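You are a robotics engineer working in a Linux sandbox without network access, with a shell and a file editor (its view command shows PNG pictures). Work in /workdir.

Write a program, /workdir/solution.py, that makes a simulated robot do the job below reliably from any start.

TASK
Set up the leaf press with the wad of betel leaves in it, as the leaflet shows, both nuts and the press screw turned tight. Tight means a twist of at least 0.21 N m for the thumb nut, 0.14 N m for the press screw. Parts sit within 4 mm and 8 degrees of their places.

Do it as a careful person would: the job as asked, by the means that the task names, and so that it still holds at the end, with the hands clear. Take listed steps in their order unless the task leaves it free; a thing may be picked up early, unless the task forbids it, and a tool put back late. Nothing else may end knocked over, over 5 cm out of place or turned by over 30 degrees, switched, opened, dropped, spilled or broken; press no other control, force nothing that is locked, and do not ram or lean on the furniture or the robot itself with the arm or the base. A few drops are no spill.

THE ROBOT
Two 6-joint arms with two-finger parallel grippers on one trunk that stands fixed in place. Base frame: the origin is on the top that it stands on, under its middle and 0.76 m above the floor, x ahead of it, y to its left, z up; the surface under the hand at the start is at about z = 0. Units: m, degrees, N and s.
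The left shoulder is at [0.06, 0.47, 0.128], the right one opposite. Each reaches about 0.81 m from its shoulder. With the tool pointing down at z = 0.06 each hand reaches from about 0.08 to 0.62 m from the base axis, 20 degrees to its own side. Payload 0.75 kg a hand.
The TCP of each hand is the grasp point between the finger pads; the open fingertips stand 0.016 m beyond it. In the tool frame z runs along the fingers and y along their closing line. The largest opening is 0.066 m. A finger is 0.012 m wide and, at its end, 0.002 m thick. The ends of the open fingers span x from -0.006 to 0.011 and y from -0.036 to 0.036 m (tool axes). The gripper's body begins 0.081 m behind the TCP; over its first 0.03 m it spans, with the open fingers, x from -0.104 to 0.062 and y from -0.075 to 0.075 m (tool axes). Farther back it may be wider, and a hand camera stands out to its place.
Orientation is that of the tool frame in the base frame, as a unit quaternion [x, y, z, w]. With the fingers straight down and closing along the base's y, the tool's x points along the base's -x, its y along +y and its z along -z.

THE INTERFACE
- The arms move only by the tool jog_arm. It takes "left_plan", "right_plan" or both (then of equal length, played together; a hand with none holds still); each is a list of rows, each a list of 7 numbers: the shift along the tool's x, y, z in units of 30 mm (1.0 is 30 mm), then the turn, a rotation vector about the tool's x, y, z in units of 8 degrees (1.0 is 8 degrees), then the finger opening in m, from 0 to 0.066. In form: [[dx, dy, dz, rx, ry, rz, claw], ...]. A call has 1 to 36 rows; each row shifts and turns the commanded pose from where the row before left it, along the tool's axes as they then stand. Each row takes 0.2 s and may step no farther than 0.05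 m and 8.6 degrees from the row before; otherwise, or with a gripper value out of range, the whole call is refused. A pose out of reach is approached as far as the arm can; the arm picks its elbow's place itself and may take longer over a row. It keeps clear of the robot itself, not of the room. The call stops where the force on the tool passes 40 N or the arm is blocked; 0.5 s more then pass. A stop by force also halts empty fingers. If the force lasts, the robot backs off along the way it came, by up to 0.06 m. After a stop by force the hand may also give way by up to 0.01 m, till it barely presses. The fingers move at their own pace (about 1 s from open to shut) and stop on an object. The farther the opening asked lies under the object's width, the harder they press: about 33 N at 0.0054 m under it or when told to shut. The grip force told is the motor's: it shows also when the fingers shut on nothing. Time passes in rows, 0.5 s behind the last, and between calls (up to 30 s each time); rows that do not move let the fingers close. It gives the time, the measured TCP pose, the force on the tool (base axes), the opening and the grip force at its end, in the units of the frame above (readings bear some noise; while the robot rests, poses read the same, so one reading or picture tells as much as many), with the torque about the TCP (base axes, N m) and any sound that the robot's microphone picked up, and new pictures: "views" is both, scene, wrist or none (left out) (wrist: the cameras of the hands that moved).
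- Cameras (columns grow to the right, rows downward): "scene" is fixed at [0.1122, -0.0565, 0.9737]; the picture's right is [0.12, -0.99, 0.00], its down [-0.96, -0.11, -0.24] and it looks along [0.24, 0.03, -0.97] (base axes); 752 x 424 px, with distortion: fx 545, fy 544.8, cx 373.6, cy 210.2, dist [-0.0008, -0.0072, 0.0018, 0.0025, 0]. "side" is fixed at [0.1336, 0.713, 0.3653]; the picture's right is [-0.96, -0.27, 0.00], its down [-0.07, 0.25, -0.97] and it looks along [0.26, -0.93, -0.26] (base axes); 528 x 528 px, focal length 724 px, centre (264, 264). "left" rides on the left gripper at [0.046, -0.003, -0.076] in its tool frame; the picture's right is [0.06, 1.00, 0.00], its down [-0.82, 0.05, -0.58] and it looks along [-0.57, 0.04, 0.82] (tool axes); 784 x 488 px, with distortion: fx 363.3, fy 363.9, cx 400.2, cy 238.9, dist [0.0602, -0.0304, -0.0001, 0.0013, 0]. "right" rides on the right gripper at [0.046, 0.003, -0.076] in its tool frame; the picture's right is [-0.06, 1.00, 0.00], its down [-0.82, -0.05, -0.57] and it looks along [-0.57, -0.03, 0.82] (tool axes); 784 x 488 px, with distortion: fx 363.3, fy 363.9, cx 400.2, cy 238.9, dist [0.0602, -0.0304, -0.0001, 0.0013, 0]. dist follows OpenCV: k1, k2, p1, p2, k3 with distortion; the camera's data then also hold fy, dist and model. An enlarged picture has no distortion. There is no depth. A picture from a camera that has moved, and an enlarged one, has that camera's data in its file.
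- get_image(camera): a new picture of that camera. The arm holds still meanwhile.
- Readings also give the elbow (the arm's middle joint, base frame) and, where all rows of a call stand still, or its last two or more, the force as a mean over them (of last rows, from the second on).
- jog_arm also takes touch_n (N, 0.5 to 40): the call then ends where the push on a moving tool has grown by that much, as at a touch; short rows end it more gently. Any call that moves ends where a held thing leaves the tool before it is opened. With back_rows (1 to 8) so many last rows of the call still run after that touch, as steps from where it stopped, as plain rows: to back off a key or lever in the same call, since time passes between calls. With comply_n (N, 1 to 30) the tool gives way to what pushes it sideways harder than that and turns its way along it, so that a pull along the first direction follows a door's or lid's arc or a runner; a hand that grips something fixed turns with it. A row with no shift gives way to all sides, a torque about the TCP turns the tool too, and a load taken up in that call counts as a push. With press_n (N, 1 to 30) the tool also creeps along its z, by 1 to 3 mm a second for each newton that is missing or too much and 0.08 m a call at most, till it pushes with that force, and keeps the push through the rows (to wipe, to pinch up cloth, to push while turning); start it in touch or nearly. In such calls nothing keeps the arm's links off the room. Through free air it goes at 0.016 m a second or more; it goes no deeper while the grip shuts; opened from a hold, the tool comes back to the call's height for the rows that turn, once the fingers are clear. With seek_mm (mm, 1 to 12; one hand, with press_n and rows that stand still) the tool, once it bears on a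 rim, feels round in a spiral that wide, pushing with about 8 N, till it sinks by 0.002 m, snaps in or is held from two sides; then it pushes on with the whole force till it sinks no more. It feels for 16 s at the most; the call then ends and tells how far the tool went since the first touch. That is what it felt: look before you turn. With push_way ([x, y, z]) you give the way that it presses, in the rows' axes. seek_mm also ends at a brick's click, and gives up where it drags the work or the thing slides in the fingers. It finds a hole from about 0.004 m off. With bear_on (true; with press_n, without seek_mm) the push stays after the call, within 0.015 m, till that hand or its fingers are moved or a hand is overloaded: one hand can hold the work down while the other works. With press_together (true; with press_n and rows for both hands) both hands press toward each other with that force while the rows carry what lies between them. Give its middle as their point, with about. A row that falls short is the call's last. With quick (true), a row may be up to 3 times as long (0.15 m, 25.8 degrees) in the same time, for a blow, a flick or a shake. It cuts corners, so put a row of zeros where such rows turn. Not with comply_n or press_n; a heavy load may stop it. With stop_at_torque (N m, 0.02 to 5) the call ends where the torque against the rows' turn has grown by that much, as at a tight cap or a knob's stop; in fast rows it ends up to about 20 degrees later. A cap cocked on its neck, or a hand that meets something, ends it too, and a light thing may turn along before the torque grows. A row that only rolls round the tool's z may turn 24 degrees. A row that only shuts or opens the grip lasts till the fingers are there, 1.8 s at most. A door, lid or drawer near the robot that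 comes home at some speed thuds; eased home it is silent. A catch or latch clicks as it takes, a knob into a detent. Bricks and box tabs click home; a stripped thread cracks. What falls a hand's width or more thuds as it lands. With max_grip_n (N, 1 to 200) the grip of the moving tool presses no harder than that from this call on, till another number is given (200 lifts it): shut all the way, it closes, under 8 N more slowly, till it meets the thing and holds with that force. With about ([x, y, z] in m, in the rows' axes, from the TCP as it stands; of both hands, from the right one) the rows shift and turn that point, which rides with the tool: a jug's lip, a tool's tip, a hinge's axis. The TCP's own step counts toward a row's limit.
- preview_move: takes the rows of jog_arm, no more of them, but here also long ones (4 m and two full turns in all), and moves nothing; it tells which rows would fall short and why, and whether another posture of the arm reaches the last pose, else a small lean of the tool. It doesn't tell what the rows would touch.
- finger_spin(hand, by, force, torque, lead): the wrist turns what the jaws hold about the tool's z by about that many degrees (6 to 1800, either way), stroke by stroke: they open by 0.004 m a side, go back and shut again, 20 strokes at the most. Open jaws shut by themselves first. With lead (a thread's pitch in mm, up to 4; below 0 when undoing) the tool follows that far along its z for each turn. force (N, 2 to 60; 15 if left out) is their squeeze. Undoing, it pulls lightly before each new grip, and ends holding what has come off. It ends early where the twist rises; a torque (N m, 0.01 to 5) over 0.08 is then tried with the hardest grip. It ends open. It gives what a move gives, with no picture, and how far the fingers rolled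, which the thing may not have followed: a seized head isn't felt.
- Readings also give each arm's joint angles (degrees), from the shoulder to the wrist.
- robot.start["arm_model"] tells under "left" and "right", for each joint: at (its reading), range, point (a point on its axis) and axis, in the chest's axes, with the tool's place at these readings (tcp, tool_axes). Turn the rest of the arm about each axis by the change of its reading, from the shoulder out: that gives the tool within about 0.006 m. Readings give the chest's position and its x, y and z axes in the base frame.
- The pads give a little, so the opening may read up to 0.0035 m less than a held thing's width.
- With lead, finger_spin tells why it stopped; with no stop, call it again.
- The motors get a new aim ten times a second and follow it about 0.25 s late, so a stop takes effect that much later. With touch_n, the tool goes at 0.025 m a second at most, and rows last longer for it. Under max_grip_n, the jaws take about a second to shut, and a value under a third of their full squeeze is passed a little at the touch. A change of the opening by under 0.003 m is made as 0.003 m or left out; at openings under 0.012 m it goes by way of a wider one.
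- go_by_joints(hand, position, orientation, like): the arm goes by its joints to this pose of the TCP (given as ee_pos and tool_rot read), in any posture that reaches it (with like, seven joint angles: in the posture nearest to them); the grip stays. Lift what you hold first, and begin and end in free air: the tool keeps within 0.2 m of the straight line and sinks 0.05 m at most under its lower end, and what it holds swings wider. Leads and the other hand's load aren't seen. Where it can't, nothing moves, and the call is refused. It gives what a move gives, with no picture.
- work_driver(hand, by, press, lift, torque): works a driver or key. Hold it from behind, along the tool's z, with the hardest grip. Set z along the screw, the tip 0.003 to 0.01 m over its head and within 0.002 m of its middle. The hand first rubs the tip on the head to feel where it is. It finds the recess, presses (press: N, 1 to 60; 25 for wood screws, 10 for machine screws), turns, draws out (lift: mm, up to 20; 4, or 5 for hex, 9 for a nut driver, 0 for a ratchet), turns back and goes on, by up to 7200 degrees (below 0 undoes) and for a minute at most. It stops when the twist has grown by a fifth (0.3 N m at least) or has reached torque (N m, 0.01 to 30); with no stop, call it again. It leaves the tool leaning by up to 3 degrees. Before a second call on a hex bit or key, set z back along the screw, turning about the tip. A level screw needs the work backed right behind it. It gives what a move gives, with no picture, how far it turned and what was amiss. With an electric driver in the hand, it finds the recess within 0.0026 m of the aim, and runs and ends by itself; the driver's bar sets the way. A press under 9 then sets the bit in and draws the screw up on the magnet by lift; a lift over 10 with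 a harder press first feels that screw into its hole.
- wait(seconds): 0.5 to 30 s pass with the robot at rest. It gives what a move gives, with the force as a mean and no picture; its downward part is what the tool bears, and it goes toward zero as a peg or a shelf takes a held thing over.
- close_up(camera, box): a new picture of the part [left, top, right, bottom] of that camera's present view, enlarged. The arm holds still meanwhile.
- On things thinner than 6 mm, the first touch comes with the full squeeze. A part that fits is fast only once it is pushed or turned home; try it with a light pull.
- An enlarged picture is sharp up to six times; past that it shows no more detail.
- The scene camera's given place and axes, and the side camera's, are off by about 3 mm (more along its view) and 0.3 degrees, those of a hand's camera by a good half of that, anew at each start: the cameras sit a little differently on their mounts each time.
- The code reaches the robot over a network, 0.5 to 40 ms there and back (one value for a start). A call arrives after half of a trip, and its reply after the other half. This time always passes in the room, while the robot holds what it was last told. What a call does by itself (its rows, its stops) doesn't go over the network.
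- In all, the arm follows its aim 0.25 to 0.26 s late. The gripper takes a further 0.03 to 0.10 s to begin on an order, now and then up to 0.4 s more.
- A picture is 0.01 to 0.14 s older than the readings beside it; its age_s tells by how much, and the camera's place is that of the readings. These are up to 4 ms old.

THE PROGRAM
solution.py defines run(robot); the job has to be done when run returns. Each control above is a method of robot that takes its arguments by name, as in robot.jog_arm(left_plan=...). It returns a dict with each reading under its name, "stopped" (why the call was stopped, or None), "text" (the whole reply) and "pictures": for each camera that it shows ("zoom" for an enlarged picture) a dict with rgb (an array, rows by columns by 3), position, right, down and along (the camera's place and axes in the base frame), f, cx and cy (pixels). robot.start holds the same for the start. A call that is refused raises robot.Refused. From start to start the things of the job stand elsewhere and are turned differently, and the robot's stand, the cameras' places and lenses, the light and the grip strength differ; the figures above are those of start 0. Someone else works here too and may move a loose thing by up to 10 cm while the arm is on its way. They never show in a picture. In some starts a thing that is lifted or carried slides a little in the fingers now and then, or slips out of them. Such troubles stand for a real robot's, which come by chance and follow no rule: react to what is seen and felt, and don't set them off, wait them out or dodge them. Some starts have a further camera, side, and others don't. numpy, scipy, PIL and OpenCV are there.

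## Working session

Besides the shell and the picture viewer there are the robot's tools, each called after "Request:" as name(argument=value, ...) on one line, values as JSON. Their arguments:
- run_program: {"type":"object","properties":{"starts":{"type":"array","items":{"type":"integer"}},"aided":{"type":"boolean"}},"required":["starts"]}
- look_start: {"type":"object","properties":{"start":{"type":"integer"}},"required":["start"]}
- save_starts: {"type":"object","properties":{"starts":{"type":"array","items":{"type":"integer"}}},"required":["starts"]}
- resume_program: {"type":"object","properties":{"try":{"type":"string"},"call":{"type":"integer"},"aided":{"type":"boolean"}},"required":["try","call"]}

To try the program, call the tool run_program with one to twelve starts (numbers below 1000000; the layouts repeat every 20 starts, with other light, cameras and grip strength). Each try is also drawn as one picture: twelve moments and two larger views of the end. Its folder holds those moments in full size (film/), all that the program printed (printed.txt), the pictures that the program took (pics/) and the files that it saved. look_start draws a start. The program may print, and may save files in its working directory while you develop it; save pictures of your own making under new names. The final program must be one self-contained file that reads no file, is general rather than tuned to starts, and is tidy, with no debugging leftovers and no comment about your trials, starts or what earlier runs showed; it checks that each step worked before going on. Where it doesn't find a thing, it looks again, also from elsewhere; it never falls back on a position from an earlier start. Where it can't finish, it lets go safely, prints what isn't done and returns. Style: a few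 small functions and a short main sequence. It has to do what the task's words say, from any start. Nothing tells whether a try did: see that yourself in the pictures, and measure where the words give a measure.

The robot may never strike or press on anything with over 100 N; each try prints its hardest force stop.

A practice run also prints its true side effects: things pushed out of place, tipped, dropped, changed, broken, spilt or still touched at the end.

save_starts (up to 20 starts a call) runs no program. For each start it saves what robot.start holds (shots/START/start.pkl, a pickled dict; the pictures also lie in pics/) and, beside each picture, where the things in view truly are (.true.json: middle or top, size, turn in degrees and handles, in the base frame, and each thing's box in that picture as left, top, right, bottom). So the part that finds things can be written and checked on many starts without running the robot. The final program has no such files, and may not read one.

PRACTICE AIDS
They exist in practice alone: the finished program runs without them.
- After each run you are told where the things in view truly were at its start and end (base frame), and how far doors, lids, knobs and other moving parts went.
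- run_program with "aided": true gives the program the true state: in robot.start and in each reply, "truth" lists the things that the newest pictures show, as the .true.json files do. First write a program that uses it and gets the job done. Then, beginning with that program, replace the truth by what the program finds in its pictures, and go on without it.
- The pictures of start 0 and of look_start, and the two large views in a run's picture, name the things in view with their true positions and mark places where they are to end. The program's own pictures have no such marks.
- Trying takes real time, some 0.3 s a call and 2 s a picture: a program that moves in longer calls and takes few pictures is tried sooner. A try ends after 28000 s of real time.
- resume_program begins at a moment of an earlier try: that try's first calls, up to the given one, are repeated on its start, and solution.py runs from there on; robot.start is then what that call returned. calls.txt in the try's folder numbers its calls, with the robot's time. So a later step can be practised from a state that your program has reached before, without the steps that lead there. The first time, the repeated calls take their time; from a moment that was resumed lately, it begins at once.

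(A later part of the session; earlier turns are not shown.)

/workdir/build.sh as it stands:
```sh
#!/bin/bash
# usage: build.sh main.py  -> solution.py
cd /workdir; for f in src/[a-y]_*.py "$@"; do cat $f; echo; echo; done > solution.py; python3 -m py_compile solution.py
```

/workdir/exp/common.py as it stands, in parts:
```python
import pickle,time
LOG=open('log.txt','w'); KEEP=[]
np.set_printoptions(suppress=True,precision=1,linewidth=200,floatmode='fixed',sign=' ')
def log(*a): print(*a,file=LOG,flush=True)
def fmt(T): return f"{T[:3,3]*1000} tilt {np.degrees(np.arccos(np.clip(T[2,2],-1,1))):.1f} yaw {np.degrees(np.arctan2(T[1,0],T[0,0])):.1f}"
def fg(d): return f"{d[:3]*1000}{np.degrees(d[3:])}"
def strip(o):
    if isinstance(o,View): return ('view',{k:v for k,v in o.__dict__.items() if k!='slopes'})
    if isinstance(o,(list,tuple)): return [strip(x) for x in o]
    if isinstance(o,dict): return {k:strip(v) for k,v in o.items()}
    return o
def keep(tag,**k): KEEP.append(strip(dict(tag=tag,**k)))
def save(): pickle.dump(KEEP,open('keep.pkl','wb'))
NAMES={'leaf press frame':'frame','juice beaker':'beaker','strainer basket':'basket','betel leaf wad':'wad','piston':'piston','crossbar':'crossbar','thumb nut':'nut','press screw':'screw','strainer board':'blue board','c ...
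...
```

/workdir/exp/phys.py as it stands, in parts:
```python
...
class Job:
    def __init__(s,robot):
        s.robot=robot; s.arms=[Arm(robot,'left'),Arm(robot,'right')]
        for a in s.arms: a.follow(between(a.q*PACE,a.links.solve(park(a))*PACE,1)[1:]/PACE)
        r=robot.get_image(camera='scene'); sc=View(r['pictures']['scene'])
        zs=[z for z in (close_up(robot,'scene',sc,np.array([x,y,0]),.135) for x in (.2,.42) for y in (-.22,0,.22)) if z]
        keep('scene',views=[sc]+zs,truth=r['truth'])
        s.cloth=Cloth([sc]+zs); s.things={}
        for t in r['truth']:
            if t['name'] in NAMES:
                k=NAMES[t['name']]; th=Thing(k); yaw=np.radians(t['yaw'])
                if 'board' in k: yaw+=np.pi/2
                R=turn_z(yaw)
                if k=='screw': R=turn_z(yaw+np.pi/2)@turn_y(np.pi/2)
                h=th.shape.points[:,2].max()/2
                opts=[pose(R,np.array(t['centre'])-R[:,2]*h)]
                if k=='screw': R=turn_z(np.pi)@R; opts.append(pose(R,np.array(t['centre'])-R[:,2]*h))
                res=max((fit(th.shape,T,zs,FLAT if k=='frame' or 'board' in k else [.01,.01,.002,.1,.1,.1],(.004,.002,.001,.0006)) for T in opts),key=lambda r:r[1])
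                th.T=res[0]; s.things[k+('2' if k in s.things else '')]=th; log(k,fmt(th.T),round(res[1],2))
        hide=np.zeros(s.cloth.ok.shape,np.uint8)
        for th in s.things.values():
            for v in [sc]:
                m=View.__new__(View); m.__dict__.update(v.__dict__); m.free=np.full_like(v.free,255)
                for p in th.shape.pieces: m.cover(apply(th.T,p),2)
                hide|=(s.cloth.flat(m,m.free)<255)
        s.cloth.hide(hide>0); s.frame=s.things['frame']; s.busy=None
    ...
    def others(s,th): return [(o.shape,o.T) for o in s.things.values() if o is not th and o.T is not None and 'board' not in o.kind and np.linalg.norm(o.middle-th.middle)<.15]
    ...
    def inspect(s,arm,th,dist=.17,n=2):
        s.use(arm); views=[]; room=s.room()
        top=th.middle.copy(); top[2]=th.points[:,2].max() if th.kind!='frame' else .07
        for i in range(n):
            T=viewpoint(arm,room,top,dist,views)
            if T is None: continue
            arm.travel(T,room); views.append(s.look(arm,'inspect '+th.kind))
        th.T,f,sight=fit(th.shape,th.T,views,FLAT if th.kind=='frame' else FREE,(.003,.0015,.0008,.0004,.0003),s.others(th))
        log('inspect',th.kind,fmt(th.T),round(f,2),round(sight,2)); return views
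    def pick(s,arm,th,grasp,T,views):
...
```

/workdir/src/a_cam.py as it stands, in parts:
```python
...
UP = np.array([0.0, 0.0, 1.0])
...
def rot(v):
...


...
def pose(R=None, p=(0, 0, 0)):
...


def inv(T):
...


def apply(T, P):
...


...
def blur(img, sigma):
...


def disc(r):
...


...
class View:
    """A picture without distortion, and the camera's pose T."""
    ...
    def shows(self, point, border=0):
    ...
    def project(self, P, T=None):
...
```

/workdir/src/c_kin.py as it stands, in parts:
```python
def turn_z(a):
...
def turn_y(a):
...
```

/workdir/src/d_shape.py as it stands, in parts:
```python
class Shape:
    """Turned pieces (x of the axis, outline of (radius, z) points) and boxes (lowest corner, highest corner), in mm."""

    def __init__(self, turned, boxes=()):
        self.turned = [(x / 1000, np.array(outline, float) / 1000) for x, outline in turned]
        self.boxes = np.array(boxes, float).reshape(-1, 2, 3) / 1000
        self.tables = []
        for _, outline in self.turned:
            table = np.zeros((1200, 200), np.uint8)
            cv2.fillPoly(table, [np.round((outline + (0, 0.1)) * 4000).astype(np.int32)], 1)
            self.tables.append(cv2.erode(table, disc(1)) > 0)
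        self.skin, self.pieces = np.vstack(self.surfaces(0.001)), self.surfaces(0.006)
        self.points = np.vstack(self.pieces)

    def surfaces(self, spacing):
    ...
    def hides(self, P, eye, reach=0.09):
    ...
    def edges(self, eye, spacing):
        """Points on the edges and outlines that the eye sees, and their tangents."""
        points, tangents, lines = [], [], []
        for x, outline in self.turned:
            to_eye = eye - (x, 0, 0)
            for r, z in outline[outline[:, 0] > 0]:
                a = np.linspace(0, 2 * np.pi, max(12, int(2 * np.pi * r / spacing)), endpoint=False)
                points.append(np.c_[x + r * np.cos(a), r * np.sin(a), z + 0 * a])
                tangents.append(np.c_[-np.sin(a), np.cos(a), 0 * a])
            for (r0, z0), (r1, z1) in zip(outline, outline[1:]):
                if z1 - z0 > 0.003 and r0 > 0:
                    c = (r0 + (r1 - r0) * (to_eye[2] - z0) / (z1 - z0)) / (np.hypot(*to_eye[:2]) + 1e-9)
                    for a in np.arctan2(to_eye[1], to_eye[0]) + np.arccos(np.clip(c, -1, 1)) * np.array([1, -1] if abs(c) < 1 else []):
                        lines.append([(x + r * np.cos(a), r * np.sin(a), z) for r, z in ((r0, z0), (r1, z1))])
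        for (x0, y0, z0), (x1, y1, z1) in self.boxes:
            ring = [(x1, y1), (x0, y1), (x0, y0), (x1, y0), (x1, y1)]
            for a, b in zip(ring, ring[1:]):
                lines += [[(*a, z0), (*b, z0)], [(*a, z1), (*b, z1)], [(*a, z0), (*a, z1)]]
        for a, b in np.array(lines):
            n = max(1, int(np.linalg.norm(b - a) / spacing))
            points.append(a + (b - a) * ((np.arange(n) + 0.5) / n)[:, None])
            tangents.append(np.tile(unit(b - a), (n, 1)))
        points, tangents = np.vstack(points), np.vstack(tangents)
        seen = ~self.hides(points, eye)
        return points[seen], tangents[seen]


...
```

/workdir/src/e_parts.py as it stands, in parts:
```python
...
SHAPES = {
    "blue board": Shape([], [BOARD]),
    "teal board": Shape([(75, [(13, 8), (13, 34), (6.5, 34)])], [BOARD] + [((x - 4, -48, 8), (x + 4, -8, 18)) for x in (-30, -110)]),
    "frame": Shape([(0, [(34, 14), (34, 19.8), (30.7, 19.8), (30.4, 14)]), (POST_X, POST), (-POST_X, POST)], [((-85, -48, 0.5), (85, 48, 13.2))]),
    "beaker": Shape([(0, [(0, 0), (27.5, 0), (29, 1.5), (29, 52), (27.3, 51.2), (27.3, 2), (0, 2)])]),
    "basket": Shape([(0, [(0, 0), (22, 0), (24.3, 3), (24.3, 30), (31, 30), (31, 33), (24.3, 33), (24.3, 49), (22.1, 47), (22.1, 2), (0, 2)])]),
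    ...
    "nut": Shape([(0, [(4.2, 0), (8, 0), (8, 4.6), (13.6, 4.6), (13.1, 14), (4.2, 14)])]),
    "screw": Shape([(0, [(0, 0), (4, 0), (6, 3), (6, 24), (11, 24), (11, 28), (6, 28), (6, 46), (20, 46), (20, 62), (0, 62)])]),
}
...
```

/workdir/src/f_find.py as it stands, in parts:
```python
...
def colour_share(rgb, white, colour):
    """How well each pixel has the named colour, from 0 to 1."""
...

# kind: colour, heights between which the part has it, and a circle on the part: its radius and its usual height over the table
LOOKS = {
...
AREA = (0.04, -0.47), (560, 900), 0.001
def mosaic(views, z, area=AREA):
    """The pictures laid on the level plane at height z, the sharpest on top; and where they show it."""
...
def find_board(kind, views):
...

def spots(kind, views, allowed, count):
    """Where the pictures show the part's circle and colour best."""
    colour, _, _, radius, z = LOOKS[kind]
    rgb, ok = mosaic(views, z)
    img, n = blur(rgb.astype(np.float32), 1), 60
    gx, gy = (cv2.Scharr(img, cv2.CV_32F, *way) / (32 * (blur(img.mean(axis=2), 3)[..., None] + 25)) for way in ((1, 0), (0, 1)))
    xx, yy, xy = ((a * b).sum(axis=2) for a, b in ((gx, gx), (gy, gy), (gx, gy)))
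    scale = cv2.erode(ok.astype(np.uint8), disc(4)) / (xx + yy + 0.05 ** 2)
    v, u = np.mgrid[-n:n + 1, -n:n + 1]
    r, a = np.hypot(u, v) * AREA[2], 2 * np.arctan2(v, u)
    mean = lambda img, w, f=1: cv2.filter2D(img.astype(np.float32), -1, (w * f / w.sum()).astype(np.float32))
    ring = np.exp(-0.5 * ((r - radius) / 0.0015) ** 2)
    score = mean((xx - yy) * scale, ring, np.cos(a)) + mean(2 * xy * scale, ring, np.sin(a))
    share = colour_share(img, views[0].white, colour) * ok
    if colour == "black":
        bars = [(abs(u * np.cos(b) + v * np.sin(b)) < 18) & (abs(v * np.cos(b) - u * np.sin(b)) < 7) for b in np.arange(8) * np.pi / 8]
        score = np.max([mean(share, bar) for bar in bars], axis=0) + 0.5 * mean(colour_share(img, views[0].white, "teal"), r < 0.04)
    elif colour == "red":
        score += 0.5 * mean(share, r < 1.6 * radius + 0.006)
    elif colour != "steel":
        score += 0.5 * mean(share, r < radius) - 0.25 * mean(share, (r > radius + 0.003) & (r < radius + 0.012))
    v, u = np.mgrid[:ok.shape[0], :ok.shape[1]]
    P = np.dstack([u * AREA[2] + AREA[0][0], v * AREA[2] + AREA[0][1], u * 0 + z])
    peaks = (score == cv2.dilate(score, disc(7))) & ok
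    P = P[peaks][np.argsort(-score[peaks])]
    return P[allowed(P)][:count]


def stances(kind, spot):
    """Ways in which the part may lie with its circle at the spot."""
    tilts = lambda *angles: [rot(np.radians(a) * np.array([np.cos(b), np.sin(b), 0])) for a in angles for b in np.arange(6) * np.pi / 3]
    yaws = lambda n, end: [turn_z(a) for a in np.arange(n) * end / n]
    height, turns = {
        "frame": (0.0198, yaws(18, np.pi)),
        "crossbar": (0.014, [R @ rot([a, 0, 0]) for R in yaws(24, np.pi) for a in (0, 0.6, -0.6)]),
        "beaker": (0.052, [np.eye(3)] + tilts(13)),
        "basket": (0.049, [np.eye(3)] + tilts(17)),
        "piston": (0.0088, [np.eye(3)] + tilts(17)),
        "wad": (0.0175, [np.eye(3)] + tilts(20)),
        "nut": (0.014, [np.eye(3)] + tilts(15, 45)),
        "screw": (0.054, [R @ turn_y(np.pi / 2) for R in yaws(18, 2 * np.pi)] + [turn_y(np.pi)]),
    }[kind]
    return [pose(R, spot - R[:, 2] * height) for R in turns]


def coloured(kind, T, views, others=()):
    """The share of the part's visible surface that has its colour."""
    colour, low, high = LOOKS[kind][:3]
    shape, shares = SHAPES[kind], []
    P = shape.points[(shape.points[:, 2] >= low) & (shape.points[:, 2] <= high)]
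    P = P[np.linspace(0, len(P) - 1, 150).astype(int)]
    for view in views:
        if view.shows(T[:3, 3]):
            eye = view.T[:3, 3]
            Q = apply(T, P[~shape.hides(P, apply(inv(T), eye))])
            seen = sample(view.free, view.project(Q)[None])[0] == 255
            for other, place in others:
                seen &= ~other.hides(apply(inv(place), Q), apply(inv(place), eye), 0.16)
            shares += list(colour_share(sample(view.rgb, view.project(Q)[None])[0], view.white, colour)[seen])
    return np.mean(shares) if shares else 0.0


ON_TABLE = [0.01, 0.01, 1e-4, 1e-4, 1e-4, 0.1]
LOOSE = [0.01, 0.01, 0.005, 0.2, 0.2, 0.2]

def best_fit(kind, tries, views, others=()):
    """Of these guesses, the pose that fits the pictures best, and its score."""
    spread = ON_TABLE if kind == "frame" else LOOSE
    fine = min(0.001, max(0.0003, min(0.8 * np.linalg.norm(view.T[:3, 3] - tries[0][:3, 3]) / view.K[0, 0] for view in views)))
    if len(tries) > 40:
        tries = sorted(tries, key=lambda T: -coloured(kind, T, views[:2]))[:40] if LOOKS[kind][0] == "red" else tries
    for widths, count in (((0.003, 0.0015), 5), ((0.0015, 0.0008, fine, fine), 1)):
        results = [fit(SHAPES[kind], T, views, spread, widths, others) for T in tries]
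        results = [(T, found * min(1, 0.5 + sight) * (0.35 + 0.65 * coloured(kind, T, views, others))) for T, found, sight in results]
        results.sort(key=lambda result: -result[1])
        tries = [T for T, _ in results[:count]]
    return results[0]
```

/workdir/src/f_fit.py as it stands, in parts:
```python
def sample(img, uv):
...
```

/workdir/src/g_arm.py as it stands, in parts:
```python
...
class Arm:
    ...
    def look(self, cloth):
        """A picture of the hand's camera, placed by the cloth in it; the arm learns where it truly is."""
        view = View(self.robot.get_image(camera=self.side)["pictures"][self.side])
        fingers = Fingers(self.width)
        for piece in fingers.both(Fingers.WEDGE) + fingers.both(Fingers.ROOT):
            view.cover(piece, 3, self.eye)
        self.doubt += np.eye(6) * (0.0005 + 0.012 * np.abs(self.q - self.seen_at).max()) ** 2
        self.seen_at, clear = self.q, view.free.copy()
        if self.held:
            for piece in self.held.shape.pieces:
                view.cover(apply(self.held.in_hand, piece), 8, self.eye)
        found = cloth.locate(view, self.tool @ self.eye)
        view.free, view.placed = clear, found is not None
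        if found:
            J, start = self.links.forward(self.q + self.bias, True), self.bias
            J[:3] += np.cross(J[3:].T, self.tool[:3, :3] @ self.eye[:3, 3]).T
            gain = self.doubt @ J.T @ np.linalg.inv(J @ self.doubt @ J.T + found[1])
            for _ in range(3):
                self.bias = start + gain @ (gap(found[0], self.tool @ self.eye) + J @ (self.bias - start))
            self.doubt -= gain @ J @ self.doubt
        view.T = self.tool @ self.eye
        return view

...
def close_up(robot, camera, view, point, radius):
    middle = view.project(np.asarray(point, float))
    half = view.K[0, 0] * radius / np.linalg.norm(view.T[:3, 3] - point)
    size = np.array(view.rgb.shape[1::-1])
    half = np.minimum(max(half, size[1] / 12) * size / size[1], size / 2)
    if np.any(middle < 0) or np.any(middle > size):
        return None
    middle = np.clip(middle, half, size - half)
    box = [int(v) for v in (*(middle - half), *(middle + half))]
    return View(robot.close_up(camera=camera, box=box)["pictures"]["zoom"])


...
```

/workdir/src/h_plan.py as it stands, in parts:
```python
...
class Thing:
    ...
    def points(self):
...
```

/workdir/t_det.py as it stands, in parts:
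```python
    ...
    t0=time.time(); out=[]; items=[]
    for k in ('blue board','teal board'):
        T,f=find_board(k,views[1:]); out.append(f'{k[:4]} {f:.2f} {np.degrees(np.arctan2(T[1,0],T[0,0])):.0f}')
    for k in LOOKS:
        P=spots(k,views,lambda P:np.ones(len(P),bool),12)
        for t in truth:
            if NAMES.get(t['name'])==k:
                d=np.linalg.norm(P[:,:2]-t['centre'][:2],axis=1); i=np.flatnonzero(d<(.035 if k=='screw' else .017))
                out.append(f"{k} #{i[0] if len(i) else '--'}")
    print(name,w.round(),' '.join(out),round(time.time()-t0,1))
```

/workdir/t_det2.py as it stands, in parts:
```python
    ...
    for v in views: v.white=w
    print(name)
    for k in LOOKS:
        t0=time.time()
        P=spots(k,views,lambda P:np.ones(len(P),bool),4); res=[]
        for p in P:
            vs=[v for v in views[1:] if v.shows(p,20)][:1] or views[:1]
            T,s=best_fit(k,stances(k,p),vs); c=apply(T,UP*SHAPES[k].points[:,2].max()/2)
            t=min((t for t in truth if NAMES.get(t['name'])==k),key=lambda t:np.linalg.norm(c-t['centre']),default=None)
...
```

View /workdir/v/a.png

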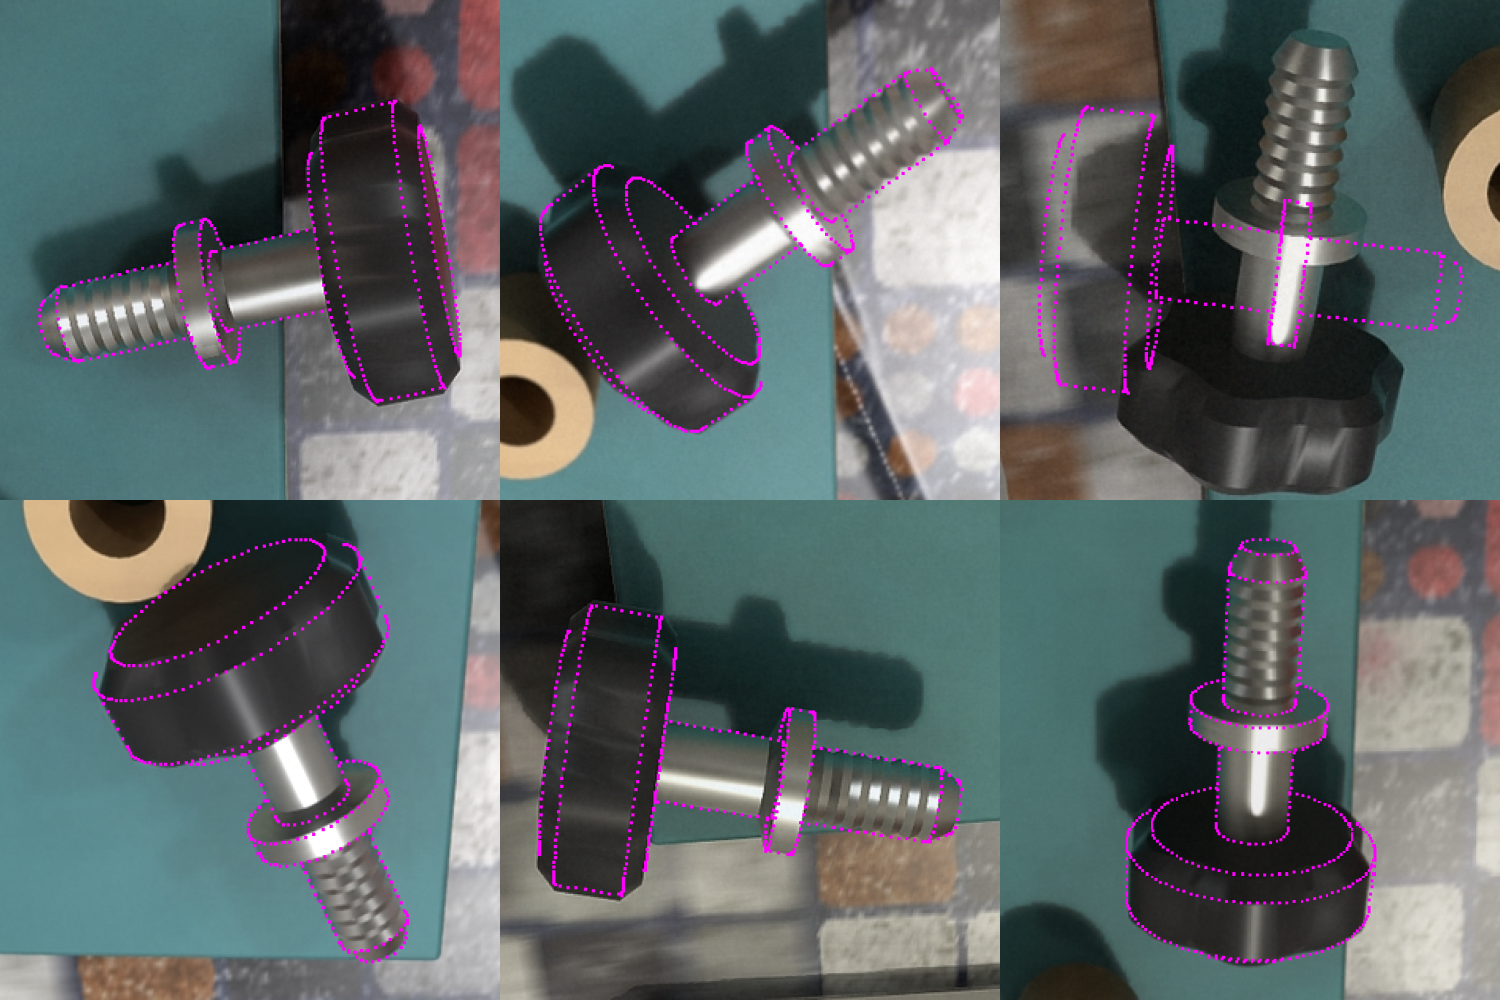

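```bash
cd /workdir && python3 - <<'E'
s=open('src/d_shape.py').read()
s=s.replace('''and boxes (lowest corner, highest corner), in mm."""

    def __init__(self, turned, boxes=()):
''','''and boxes (lowest corner, highest corner), in mm.
    From the height dark on, edges show only against the background."""

    def __init__(self, turned, boxes=(), dark=1000):
        self.dark = dark / 1000
''')
s=s.replace('''            for r, z in outline[outline[:, 0] > 0]:
                a = np.linspace(0, 2 * np.pi, max(12, int(2 * np.pi * r / spacing)), endpoint=False)
''','''            for i in np.flatnonzero(outline[:, 0] > 0):
                r, z = outline[i]
                a = np.linspace(0, 2 * np.pi, max(12, int(2 * np.pi * r / spacing)), endpoint=False)
                if z >= self.dark and r > 0.01:
                    out = to_eye[0] * np.cos(a) + to_eye[1] * np.sin(a) - r
                    before, after = (dz * out > dr * (to_eye[2] - z) for dr, dz in np.diff(outline[i - 1:i + 2], axis=0))
                    a = a[before != after]
''')
open('src/d_shape.py','w').write(s)
s=open('src/e_parts.py').read()
a=s.index('    "screw": Shape'); b=s.index('\n',a)
s=s[:a]+'''    "screw": Shape([(0, [(0, 0), (4, 0), (5.8, 3.5), (5.8, 24), (11, 24), (11, 28), (6, 28), (6, 46), (17, 46), (20.6, 48.8), (20.6, 59.2),
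                         (17, 62), (0, 62)])], dark=46),'''+s[b:]
open('src/e_parts.py','w').write(s)
s=open('src/f_find.py').read()
a=s.index('# kind: colour, heights'); b=s.index('AREA =')
s=s[:a]+'''# kind: a circle on the part (radius, usual height over the table), and the part's colours, each between two heights on it
LOOKS = {
    "frame": (0.0325, 0.020, [("red", 0, 0.0135)]),
    "crossbar": (0.010, 0.026, [("red", 0, 0.0111)]),
    "basket": (0.0232, 0.056, [("steel", 0, 1)]),
    "beaker": (0.0282, 0.058, [("steel", 0, 1)]),
    "piston": (0.0204, 0.015, [("white", 0, 1)]),
    "wad": (0.016, 0.024, [("green", 0, 1)]),
    "screw": (0.019, 0.028, [("black", 0.046, 1), ("steel", 0, 0.045)]),
    "nut": (0.0133, 0.020, [("brass", 0, 1)]),
}
'''+s[b:]
s=s.replace("colour, _, _, radius, z = LOOKS[kind]","radius, z, ((colour, _, _), *_) = LOOKS[kind]")
s=s.replace('''    elif colour != "steel":
        score += 0.5 * mean(share, r < radius) - 0.25 * mean(share, (r > radius + 0.003) & (r < radius + 0.012))
''','''    else:
        score += 0.5 * mean(share, r < radius) - 0.2 * mean(share, (r > radius + 0.003) & (r < radius + 0.012))
''')
a=s.index('def coloured'); b=s.index('ON_TABLE =')
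s=s[:a]+'''def coloured(kind, T, views, others=()):
    """The share of the part's visible surface that has its colours."""
    shape, total = SHAPES[kind], 1.0
    for colour, low, high in LOOKS[kind][2]:
        P = shape.points[(shape.points[:, 2] >= low) & (shape.points[:, 2] <= high)]
        P, shares = P[np.linspace(0, len(P) - 1, 120).astype(int)], []
        for view in views:
            eye = view.T[:3, 3]
            Q = apply(T, P[~shape.hides(P, apply(inv(T), eye))])
            if len(Q) and view.shows(T[:3, 3], -100):
                seen = sample(view.free, view.project(Q)[None])[0] == 255
                for other, place in others:
                    seen &= ~other.hides(apply(inv(place), Q), apply(inv(place), eye), 0.16)
                shares += list(colour_share(sample(view.rgb, view.project(Q)[None])[0], view.white, colour)[seen])
        total *= np.mean(shares) if shares else 0
    return total


'''+s[b:]
s=s.replace('''    if len(tries) > 40:
        tries = sorted(tries, key=lambda T: -coloured(kind, T, views[:2]))[:40] if LOOKS[kind][0] == "red" else tries
''','''    if len(tries) > 15:
        tries = sorted(tries, key=lambda T: -coloured(kind, T, views[:2]))[:15 if kind != "frame" else 4]
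''')
s=s.replace("[R @ turn_y(np.pi / 2) for R in yaws(18, 2 * np.pi)]","[R @ turn_y(np.pi / 2) for R in yaws(30, 2 * np.pi)]")
open('src/f_find.py','w').write(s)
s=open('t_det2.py').read()
s=s.replace("P=spots(k,views,lambda P:np.ones(len(P),bool),4)","P=spots(k,views,near,4)").replace("    print(name)\n","""    print(name)
    B=[find_board(k,views[1:])[0] for k in ('blue board','teal board')]
""").replace("        t0=time.time()\n","""        t0=time.time()
        near=lambda P: np.any([(abs(apply(inv(T),P)[:,:2])<(.19,.082)).all(axis=1) for T in B],axis=0)|(k=='frame')
""").replace("for k in LOOKS:","for k in os.environ.get('K','').split() or LOOKS:")
open('t_det2.py','w').write(s)
E
K="screw beaker wad" python3 t_det2.py
```

```text
006_start21
   screw 0.16 0.19 0.15 0.12 1.5s
   beaker 0.56*[13mm z0 t13/0] 0.37 0.25 0.19 0.9s
   wad 0.45*[9mm z-3 t6/0] 0.16 0.18 0.12 0.6s
006_start23
   screw 0.20*[6mm z4 t81/90] 0.09 0.06 0.10 1.4s
   beaker 0.33 0.61*[6mm z-3 t1/0] 0.31*[7mm z-5 t23/0] 0.20 0.9s
   wad 0.41*[8mm z-4 t2/0] 0.20 0.13 0.17 0.6s
006_start24
   screw 0.31*[5mm z-1 t90/90] 0.14 0.09 0.12*[20mm z1 t85/90] 1.4s
   beaker 0.29 0.59*[6mm z-6 t1/0] 0.32 0.11 0.8s
   wad 0.31*[6mm z-5 t26/0] 0.16 0.16 0.13 0.5s
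006_start25
   screw 0.40*[7mm z-1 t90/90] 0.12 0.13 0.07 1.3s
   beaker 0.45 0.54*[6mm z-3 t16/14] 0.22*[15mm z-7 t19/14] 0.22 0.8s
   wad 0.43*[10mm z-1 t13/0] 0.18 0.19 0.14 0.4s
006_start27
   screw 0.19 0.10 0.13 0.11 1.2s
   beaker 0.28 0.54*[8mm z-3 t24/13] 0.15 0.27*[17mm z2 t20/13] 0.7s
   wad 0.41*[11mm z-6 t4/0] 0.16 0.17 0.15 0.4s
006_start28
   screw 0.31*[4mm z-3 t90/90] 0.16 0.12 0.14 1.3s
   beaker 0.49 0.58*[7mm z-6 t14/14] 0.34*[11mm z-5 t20/14] 0.21 0.8s
   wad 0.32*[6mm z-5 t3/0] 0.17 0.13 0.16 0.5s
010_start3
   screw 0.32*[3mm z1 t90/90] 0.13 0.10*[15mm z-8 t100/90] 0.15 1.4s
   beaker 0.33 0.58*[7mm z-4 t1/0] 0.27 0.22 0.8s
   wad 0.44*[8mm z0 t26/0] 0.17 0.14 0.13 0.6s
```

```bash
cd /workdir && python3 - <<'E'
s=open('src/f_find.py').read()
a=s.index('def spots('); b=s.index('def coloured')
s=s[:a]+'''class Level:
    """The pictures on one level plane, to search it for flat figures."""
    V, U = np.mgrid[-60:61, -60:61] * AREA[2]

    def __init__(self, views, z, allowed):
        v, u = np.mgrid[:AREA[1][1], :AREA[1][0]]
        P = np.dstack([u * AREA[2] + AREA[0][0], v * AREA[2] + AREA[0][1], u * 0 + z])
        rgb, ok = mosaic(views, z)
        use = ok & allowed(P)
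        x, y, w, h = cv2.boundingRect(cv2.dilate(use.astype(np.uint8), np.ones((121, 121), np.uint8)) if use.any() else u.astype(np.uint8))
        self.P, self.use, ok, img = (a[y:y + h, x:x + w] for a in (P, use, ok, blur(rgb.astype(np.float32), 1)))
        gx, gy = (cv2.Scharr(img, cv2.CV_32F, *way) / (32 * (blur(img.mean(axis=2), 3)[..., None] + 25)) for way in ((1, 0), (0, 1)))
        xx, yy, xy = ((a * b).sum(axis=2) for a, b in ((gx, gx), (gy, gy), (gx, gy)))
        scale = cv2.erode(ok.astype(np.uint8), disc(4)) / (xx + yy + 0.05 ** 2)
        self.grain, self.colour = ((xx - yy) * scale, 2 * xy * scale), lambda name: colour_share(img, views[0].white, name) * ok

    @staticmethod
    def mean(img, where, factor=1):
        return cv2.filter2D(img.astype(np.float32), -1, (where * factor / where.sum()).astype(np.float32))

    def edge(self, where, normal):
        return self.mean(self.grain[0], where, np.cos(2 * normal)) + self.mean(self.grain[1], where, np.sin(2 * normal))

    def circle(self, radius, colour):
        r, share = np.hypot(self.U, self.V), self.colour(colour)
        score = self.edge(np.exp(-0.5 * ((r - radius) / 0.0015) ** 2), np.arctan2(self.V, self.U))
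        if colour == "red":
            return score + 0.5 * self.mean(share, r < 1.6 * radius + 0.006)
        return score + 0.5 * self.mean(share, r < radius) - 0.2 * self.mean(share, abs(r - radius - 0.008) < 0.004)

    def lying_screw(self, yaw, black, steel):
        along, across = self.U * np.cos(yaw) + self.V * np.sin(yaw), abs(self.V * np.cos(yaw) - self.U * np.sin(yaw))
        knob, shaft = (abs(along) < 0.007) & (across < 0.018), (abs(along + 0.033) < 0.02)
        sides = shaft * np.exp(-0.5 * ((across - 0.0058) / 0.001) ** 2)
        ends = (across < 0.018) * np.exp(-0.5 * ((abs(along) - 0.008) / 0.002) ** 2)
        return (self.edge(sides, yaw + np.pi / 2) + 0.4 * self.edge(ends, yaw) + 0.5 * self.mean(black, knob)
                + self.mean(steel, shaft & (across < 0.005)) * 0.5 - 0.3 * self.mean(steel, shaft & (abs(across - 0.012) < 0.004)))

    def peaks(self, score, count):
        rows, columns = np.nonzero((score == cv2.dilate(score, disc(7))) & self.use)
        best = np.argsort(-score[rows, columns])[:count]
        return list(zip(rows[best], columns[best]))


def guesses(kind, views, allowed, count):
    """For each of the likeliest spots, the poses that the part may have there."""
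    radius, z, ((colour, _, _), *_) = LOOKS[kind]
    tilts = lambda *angles: [np.eye(3)] + [rot(np.radians(a) * turn_z(b)[0]) for a in angles for b in np.arange(6) * np.pi / 3]
    height, turns = {
        "frame": (0.0198, [turn_z(a) for a in np.radians(np.arange(0, 180, 10))]),
        "crossbar": (0.014, [turn_z(a) @ rot([b, 0, 0]) for a in np.radians(np.arange(0, 180, 7.5)) for b in (0, 0.6, -0.6)]),
        "beaker": (0.052, tilts(13)), "basket": (0.049, tilts(17)), "piston": (0.0088, tilts(17)), "wad": (0.0175, tilts(20)),
        "nut": (0.014, tilts(15, 45)), "screw": (0.046, [turn_y(np.pi)]),
    }[kind]
    level = Level(views, z, allowed)
    found = [[pose(R, level.P[at] - R[:, 2] * height) for R in turns] for at in level.peaks(level.circle(radius, colour), count)]
    if kind == "screw":
        yaws, black, steel = np.radians(np.arange(0, 360, 10)), level.colour("black"), level.colour("steel")
        scores = np.array([level.lying_screw(yaw, black, steel) for yaw in yaws])
        for at in level.peaks(scores.max(axis=0), 2 * count):
            R = turn_z(yaws[scores[:, at[0], at[1]].argmax()]) @ turn_y(np.pi / 2)
            found.append([pose(R, level.P[at] - R[:, 2] * 0.054 + shift) for shift in (0, R[:, 2] * 0.005, R[:, 2] * -0.005, -UP * 0.008)])
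    return found


'''+s[b:]
s=s.replace('"screw": (0.019, 0.028,','"screw": (0.019, 0.026,')
open('src/f_find.py','w').write(s)
s=open('t_det2.py').read()
s=s.replace("P=spots(k,views,near,4)","P=guesses(k,views,near,4)").replace("v.shows(p,20)","v.shows(p[0][:3,3],30)").replace("stances(k,p)","p").replace("[:,:2])<(.19,.082)).all(axis=1)","[...,:2])<(.19,.082)).all(axis=-1)")
open('t_det2.py','w').write(s)
E
K="screw" python3 t_det2.py
```

```text
006_start21
   screw 0.08 0.14 0.11 0.06 0.22*[9mm z1 t84/85] 0.11 0.12 0.10 0.08 0.09 0.09 0.10 6.2s
006_start23
   screw 0.13 0.10 0.06 0.14 0.10 0.10 0.09 0.19*[4mm z-3 t87/90] 0.10 0.10 0.09 0.09 5.8s
006_start24
   screw 0.09 0.15 0.14 0.12 0.32*[5mm z-3 t90/90] 0.07*[20mm z-10 t88/90] 0.08 0.08 0.08 0.08 0.07 0.08 6.5s
006_start25
   screw 0.10 0.12 0.12 0.08*[17mm z12 t174/90] 0.41*[13mm z-9 t89/90] 0.19 0.12 0.09 0.09 0.10 0.07 0.10 6.1s
006_start27
   screw 0.11 0.09 0.09 0.08 0.37*[6mm z-1 t92/90] 0.09 0.09 0.09 0.08 0.10 0.08 0.09 6.3s
006_start28
   screw 0.17 0.15 0.08 0.13 0.21*[12mm z-12 t90/90] 0.15 0.10 0.08 0.12 0.10 0.09 0.08 5.3s
010_start3
   screw 0.10 0.14 0.08 0.11 0.16 0.07 0.30*[4mm z-2 t90/90] 0.06 0.11 0.07 0.11 0.06 4.9s
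```

```bash
cd /workdir && python3 - <<'E'
s=open('src/g_arm.py').read()
s=s.replace('View(self.robot.get_image(camera=self.side)["pictures"][self.side])','View(self.robot.get_image(camera=self.side)["pictures"][self.side], self.lens.white)')
s=s.replace('box=box)["pictures"]["zoom"])','box=box)["pictures"]["zoom"], view.white)')
open('src/g_arm.py','w').write(s)
s=open('exp/phys.py').read()
a=s.index("        for t in r['truth']:"); b=s.index("        hide=np.zeros")
s=s[:a]+'''        for k in ('blue board','teal board'):
            th=s.things[k]=Thing(k); th.T,f=find_board(k,zs); log(k,fmt(th.T),round(f,2))
        for name in ('frame','crossbar','basket','beaker','piston','wad','screw','nut','nut2'):
            k=name.rstrip('2'); th=Thing(k)
            def allowed(P):
                ok=np.any([(abs(apply(inv(s.things[b].T),P)[...,:2])<(.19,.082)).all(axis=-1) for b in ('blue board','teal board')],axis=0)|(k=='frame')
                for c in [o.middle for o in s.things.values() if 'board' not in o.kind]+[apply(s.things['teal board'].T,(.075,0,0))]*(k=='nut'): ok&=np.linalg.norm(P[...,:2]-c[:2],axis=-1)>.02
                return ok
            th.T,f=max((best_fit(k,g,[v for v in zs if v.shows(g[0][:3,3],30)][:1] or [sc]) for g in guesses(k,[sc]+zs,allowed,4)),key=lambda r:r[1])
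            s.things[name]=th; log(name,fmt(th.T),round(f,2))
'''+s[b:]
s=s.replace("log('inspect',th.kind,fmt(th.T),round(f,2),round(sight,2))","log('inspect',th.kind,fmt(th.T),round(f,2),round(sight,2),round(coloured(th.kind,th.T,views,s.others(th)),2))")
open('exp/phys.py','w').write(s)
E
./build.sh exp/common.py exp/phys.py
```

```text
(no output)
```

Request:
run_program(starts=[3], aided=true)

```text
start 3: the program crashed; ended at 191 s after 134 calls; force stops 0; side effects: none; picture: runs/011_start3/film.png
truly, at the start (base frame, m): leaf press frame middle [0.301, -0.004, 0.072], turned -87.0 degrees; juice beaker middle [0.169, 0.159, 0.034], turned -13.0 degrees; strainer basket middle [0.29, 0.196, 0.033], turned -89.0 degrees; betel leaf wad middle [0.381, 0.227, 0.017], turned -175.0 degrees; piston middle [0.421, 0.168, 0.03], turned -72.0 degrees; crossbar middle [0.235, -0.216, 0.025], turned 0.0 degrees; thumb nut middle [0.263, -0.126, 0.008], turned 175.0 degrees; thumb nut middle [0.437, -0.183, 0.015], turned -162.0 degrees; press screw middle [0.351, -0.145, 0.029], turned 126.0 degrees; strainer board middle [0.315, 0.196, 0.004], turned -89.0 degrees; crossbar board middle [0.305, -0.188, 0.017], turned -90.0 degrees; steel cup of fennel seeds middle [0.33, -0.3, 0.02], turned -90.0 degrees; fresh betel leaf middle [0.347, 0.366, 0.005], its own corners [[0.309, 0.405, 0.005], [0.295, 0.356, 0.006], [0.352, 0.34, 0.005], [0.366, 0.387, 0.004]], 100% lying open; steel cup of rock sugar middle [0.42, -0.305, 0.02], turned -90.0 degrees; fresh betel leaf middle [0.271, 0.405, 0.005], its own corners [[0.247, 0.348, 0.004], [0.305, 0.354, 0.005], [0.275, 0.47, 0.004], [0.271, 0.47, 0.004]], 100% lying open; leaflet middle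 [0.595, -0.076, 0.133], turned -92.0 degrees
truly, at the end (base frame, m): leaf press frame middle [0.301, -0.004, 0.072], turned -87.0 degrees; juice beaker middle [0.302, -0.004, 0.042], turned -39.0 degrees; strainer basket middle [0.301, -0.004, 0.063], turned -131.0 degrees; betel leaf wad middle [0.304, 0.001, 0.059], turned 143.0 degrees; piston middle [0.489, 0.097, 0.015], turned 138.0 degrees; crossbar middle [0.235, -0.216, 0.025], turned 0.0 degrees; thumb nut middle [0.263, -0.126, 0.008], turned 175.0 degrees; thumb nut middle [0.437, -0.183, 0.015], turned -162.0 degrees; press screw middle [0.351, -0.145, 0.029], turned 126.0 degrees; strainer board middle [0.315, 0.196, 0.004], turned -89.0 degrees; fresh betel leaf middle [0.347, 0.366, 0.005], its own corners [[0.309, 0.405, 0.005], [0.295, 0.356, 0.006], [0.352, 0.34, 0.005], [0.366, 0.387, 0.004]], 100% lying open; steel tumbler middle [0.565, 0.365, 0.049], turned -90.0 degrees; glass bowl middle [0.651, 0.248, 0.027], turned 1.0 degrees; steel thali middle [0.32, 0.41, 0.012], turned -90.0 degrees; fresh betel leaf middle [0.271, 0.405, 0.005], its own corners [[0.247, 0.348, 0.004], [0.305, 0.354, 0.005], [0.275, 0.47, 0.004], [0.271, 0.47, 0.004]], 100% lying open; side plate middle [0.26, -0.585, 0.01], turned -90.0 degrees
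Traceback (most recent call last):
  File "solution.py", line 1048, in run
    s.move(L,'piston',at(.056),.029)
    ~~~~~~^^^^^^^^^^^^^^^^^^^^^^^^^^
  File "solution.py", line 1038, in move
    s.pick(arm,th,g,T,views); s.put(arm,G,rim,g,release); return g,G
    ~~~~~~^^^^^^^^^^^^^^^^^^
  File "solution.py", line 990, in pick
    arm.go(lifted(arm.tool,.04),.01); log('  lifted',arm.width)
    ~~~~~~^^^^^^^^^^^^^^^^^^^^^^^^^^
  File "solution.py", line 760, in go
    raise Trouble(f"the {self.side} arm was stopped")
<run_path>.Trouble: the left arm was stopped
```

```bash
cd /workdir && cut -c1-420 runs/011_start3/log.txt
```

```text
blue board [311.7 193.8  -0.0] tilt 0.0 yaw 1.3 0.74
teal board [ 303.4 -190.6   -0.0] tilt 0.0 yaw 0.2 0.58
frame [298.7  -6.8   0.2] tilt 0.0 yaw 92.7 0.58
crossbar [ 233.0 -220.4   14.7] tilt 1.6 yaw -0.1 0.67
basket [ 286.4  193.6    8.6] tilt 0.4 yaw -0.0 0.74
beaker [ 155.5  156.0    5.8] tilt 11.8 yaw -0.7 0.53
piston [ 418.7  166.1    3.4] tilt 0.1 yaw 0.0 0.62
wad [ 370.0  224.2    9.7] tilt 26.1 yaw -2.3 0.44
screw [ 331.9 -123.0   26.2] tilt 89.9 yaw -75.4 0.3
nut [ 260.1 -131.2    4.8] tilt 18.5 yaw 0.8 0.83
nut2 [ 435.5 -186.9    5.2] tilt 2.3 yaw -0.0 0.75
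  look inspect frame True [ 5.2  6.5 -1.5][ 4.6  0.7 -1.2]
  look inspect frame True [-0.4  6.3 -5.1][-0.2  0.2 -0.1]
inspect frame [298.9  -7.0   0.3] tilt 0.0 yaw 92.7 0.48 1.0 0.83
  look inspect beaker True [ 2.6  1.5 -1.8][ 0.2 -0.3  0.1]
  look inspect beaker True [-1.2 -0.2  2.4][ 0.3 -0.1 -0.0]
inspect beaker [ 166.5  156.0    7.3] tilt 0.7 yaw -0.8 0.48 1.0 0.91
plan beaker 0.061056167776037826 left 0 [ 166.5  156.0    7.3] tilt 0.7 yaw -30.8 [298.9  -7.0  14.3] tilt 0.0 yaw -57.3
  look pre beaker True [-0.1 -0.0 -0.2][-0.2  0.1 -0.1]
pre [ 166.5  155.7    7.2] tilt 0.2 yaw -30.8 0.49
  at grasp [ 0.3  0.1 -0.6][-0.1 -0.1 -0.1]
  shut 0.057 21.9 [ 0.2 -0.2  0.2][-0.3  0.1 -0.1]
  lifted 0.057
  look hover beaker True [-2.1 -5.9  4.2][-0.0 -0.1  0.1]
  in hand [-0.1 -0.1  0.4][-0.1  0.1 -0.0] 0.43 0.88
  frame here [-0.1  0.6 -0.1][-0.0 -0.0  0.1] 0.52 0.37
  hover miss [-0.0  2.3 -4.4][ 0.7  0.3 -0.0]
  look hover beaker True [-0.4  0.4  0.0][ 0.1  0.0 -0.1]
  in hand [-0.3  0.0 -0.2][-0.0 -1.1  0.0] 0.43 0.88
  frame here [-0.1  0.3 -0.0][-0.0 -0.0  0.1] 0.47 0.42
  hover miss [ 0.1 -2.2 -2.6][-0.5  0.1 -0.4]
  sink 6 [ 0.2  1.1  6.8][ 0.7 -0.0  0.4] [-2.6  5.7  0.1]
  sink 2 [ 0.9 -0.4  4.5][ 0.3 -0.1  0.4] [-0.4  1.1  1.6]
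  sink -2 [ 0.8 -1.0  1.8][ 0.2 -0.3  0.5] [ 0.5 -1.5  2.5]
  sink -4 [ 1.0 -1.1  1.3][ 0.2 -0.3  0.5] [ 0.3 -1.9  8.3]
  look seated beaker True [ 0.1  0.2  0.4][-0.0  0.0  0.0]
  relaxed [ 0.8 -0.8  1.8][ 0.2 -0.1  0.6]
  look put beaker True [ 0.2 -0.8 -0.7][-0.0 -0.1 -0.1]
after [-1.2  0.6  1.4][ 1.8  2.4 -0.0] 0.45 1.0
TRUTH frame [301, -4, 72] y-87 t0; beaker [302, -5, 42] y-40 t0; basket [290, 196, 33] y-89 t0; wad [381, 227, 17] y-175 t0; piston [421, 168, 30] y-72 t0; crossbar [235, -216, 25] y0 t0; nut [263, -126, 8] y175 t11; nut [437, -183, 15] y-162 t0; screw [351, -145, 29] y126 t90
  look inspect basket True [-4.0  4.4 -5.1][ 0.2 -0.2  0.1]
  look inspect basket True [-1.4  1.0 -4.1][-0.2 -0.1  0.0]
inspect basket [ 287.0  193.1    8.1] tilt 0.5 yaw -0.0 0.6 1.0 0.89
plan basket 0.09432513517217876 left 0 [ 287.0  193.1    8.1] tilt 0.5 yaw -90.0 [298.9  -7.0  36.3] tilt 0.0 yaw -132.3
  look pre basket True [ 0.9 -0.3  4.2][ 0.2 -0.1 -0.0]
pre [ 286.7  193.0    8.1] tilt 0.4 yaw -90.0 0.62
  at grasp [ 0.2 -0.5 -0.3][ 0.1  0.1  0.0]
  shut 0.0483 22.2 [-0.9 -0.3 -0.5][-0.0  0.2 -0.2]
  lifted 0.0483
  look hover basket True [ 2.5 -2.7  3.5][-0.1  0.1 -0.0]
  in hand [-0.1 -0.2  0.3][ 0.1  0.6 -0.0] 0.57 0.86
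  frame here [-0.3  0.3 -0.1][ 0.0 -0.0  0.0] 0.63 0.34
  hover miss [-0.2 -1.0  3.1][-0.3  0.0  0.1]
  look hover basket True [-0.0  1.1 -0.4][ 0.1  0.0  0.0]
  in hand [-0.4  0.4  0.1][-0.6 -0.5  0.0] 0.53 0.85
  frame here [-0.1  0.0 -0.0][ 0.0 -0.0 -0.1] 0.6 0.36
  hover miss [-1.0  0.1 -0.9][-0.1  0.3 -0.1]
  sink 30 [  1.3   0.1  28.9][ 0.1 -0.4  0.1] [  6.2 -13.2   1.7]
  sink 26 [  1.0   0.3  23.1][ 0.2 -0.3  0.1] [  6.4 -12.4   0.7]
  sink 22 [  0.9   0.4  20.1][ 0.2 -0.3  0.2] [  5.2 -12.9   1.0]
  sink 18 [  0.7   0.4  15.7][ 0.0 -0.3  0.3] [  6.9 -12.1   0.7]
  sink 8 [ 1.0  0.0  8.1][-0.1 -0.4  0.1] [  5.0 -10.9   0.2]
  sink -2 [ 0.7  0.4  1.6][-0.4 -0.7  0.2] [  6.2 -11.0   4.0]
  sink -4 [ 0.7  0.2  1.6][-0.4 -0.7  0.2] [ 4.6 -8.4  5.8]
  look seated basket True [-0.3  0.8  0.3][ 0.0  0.0 -0.0]
  relaxed [ 0.5  0.7  2.0][-0.4 -0.6  0.2]
  look put basket True [ 0.1 -0.5 -0.5][-0.1 -0.0  0.0]
after [-0.3  0.2  1.9][-0.6  0.2 -0.0] 0.59 1.0
TRUTH frame [301, -4, 72] y-87 t0; beaker [302, -4, 42] y-39 t0; basket [301, -4, 63] y-131 t0; wad [381, 227, 17] y-175 t0; piston [421, 168, 30] y-72 t0; crossbar [235, -216, 25] y0 t0; nut [263, -126, 8] y175 t11; nut [437, -183, 15] y-162 t0; screw [351, -145, 29] y126 t90
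  look inspect wad True [-7.5 -1.3 -2.5][ 0.1 -0.3  0.1]
  look inspect wad True [-0.9 -0.1 -1.4][ 0.0 -0.2  0.2]
inspect wad [ 374.7  225.1    7.9] tilt 19.5 yaw -3.0 0.29 1.0 0.65
plan wad 0.1589059778360192 left 0 [ 374.7  225.1    7.9] tilt 19.5 yaw -65.9 [298.9  -7.0  78.3] tilt 0.0 yaw -132.3
  look pre wad True [ 3.5  0.4  4.0][-0.1  0.2  0.1]
pre [ 374.6  225.3    7.8] tilt 17.3 yaw -65.2 0.34
  at grasp [-0.7  0.9 -0.6][ 0.3  0.1  0.2]
  shut 0.0335 2.4 [-2.7 -0.1  0.7][ 0.4  0.4 -0.2]
  lifted 0.0335
  look hover wad True [ 5.4  0.6 -0.8][ 0.2  0.3 -0.3]
  in hand [-1.1  0.8  2.8][-0.0 -0.1  0.0] 0.31 0.84
  frame here [-0.1  0.1 -0.1][ 0.0  0.0  0.0] 0.61 0.34
  hover miss [-0.4 -0.2  2.0][-0.0  0.1 -0.2]
  look hover wad True [-0.0  0.4 -0.3][ 0.0 -0.0  0.1]
  in hand [-3.0 -0.1  0.9][-1.3 -1.9  0.0] 0.35 0.87
  frame here [-0.0  0.0 -0.1][ 0.0 -0.0  0.0] 0.66 0.29
  hover miss [ 2.2 -1.4 -0.4][-0.5 -0.6 -0.1]
  sink 7 [-1.7  0.7 10.1][ 0.3  0.5 -0.1] [ 3.2 -8.8  2.3]
  sink 3 [-0.4 -0.4 10.0][-0.1  0.3 -0.0] [ 2.3 -6.6  2.9]
  sink -1 [-0.2  0.2  5.6][-0.0  0.4 -0.1] [ 2.8 -9.0  2.1]
  sink -4 [ 0.2 -0.4  3.8][-0.1  0.4 -0.2] [ 3.4 -6.4  2.2]
  look seated wad True [-0.1 -0.2  0.1][-0.0 -0.0 -0.1]
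  relaxed [ 0.9 -2.2  1.5][-0.5  0.0 -0.3]
  look put wad True [ 0.1 -0.6  0.2][-0.0 -0.0  0.0]
after [-0.2 -0.2  1.4][ 0.3 -1.1 -0.0] 0.21 1.0
TRUTH frame [301, -4, 72] y-87 t0; beaker [302, -4, 42] y-39 t0; basket [301, -4, 63] y-131 t0; wad [304, 1, 59] y143 t81; piston [421, 168, 30] y-72 t0; crossbar [235, -216, 25] y0 t0; nut [263, -126, 8] y175 t11; nut [437, -183, 15] y-162 t0; screw [351, -145, 29] y126 t90
  look inspect piston True [-7.0 -1.0 -2.3][ 0.1 -0.2  0.0]
  look inspect piston True [-1.4  1.4 -1.9][ 0.2 -0.2  0.3]
inspect piston [ 418.3  166.1    7.9] tilt 0.4 yaw 0.0 0.64 1.0 0.61
plan piston 0.07353015770433857 left 0 [ 418.3  166.1    7.9] tilt 0.4 yaw -120.0 [298.9  -7.0  56.3] tilt 0.0 yaw -162.3
  look pre piston True [ 1.4  0.0  2.2][-0.2  0.2 -0.2]
pre [ 418.2  166.2    8.1] tilt 0.2 yaw -120.0 0.59
  at grasp [ 0.5  0.3 -3.2][-0.3 -0.2  0.2]
  shut 0.0146 21.9 [ 0.3 -0.4  0.2][ 0.0 -0.0  0.0]
```

```bash
cd /workdir && tail -c 400 runs/011_start3/calls.txt; cat runs/011_start3/printed.txt | head; ls runs/011_start3/film
```

```text
jog_arm
116 166.4 s jog_arm
117 166.4 s get_image
118 167.7 s jog_arm
119 169.3 s jog_arm
120 170.6 s jog_arm
121 170.7 s get_image
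122 171.3 s get_image
123 175.2 s jog_arm
124 175.2 s get_image
125 178.9 s jog_arm
126 178.9 s get_image
127 182.6 s jog_arm
128 182.6 s get_image
129 184.4 s jog_arm
130 185.7 s jog_arm
131 186.8 s jog_arm
132 187.7 s jog_arm
133 189.5 s jog_arm
134 191.4 s jog_arm
Traceback (most recent call last):
  File "solution.py", line 1048, in run
    s.move(L,'piston',at(.056),.029)
    ~~~~~~^^^^^^^^^^^^^^^^^^^^^^^^^^
  File "solution.py", line 1038, in move
    s.pick(arm,th,g,T,views); s.put(arm,G,rim,g,release); return g,G
00_0s.png
01_8s.png
02_40s.png
03_54s.png
04_64s.png
05_80s.png
06_102s.png
07_114s.png
08_131s.png
09_146s.png
10_171s.png
11_191s.png
```

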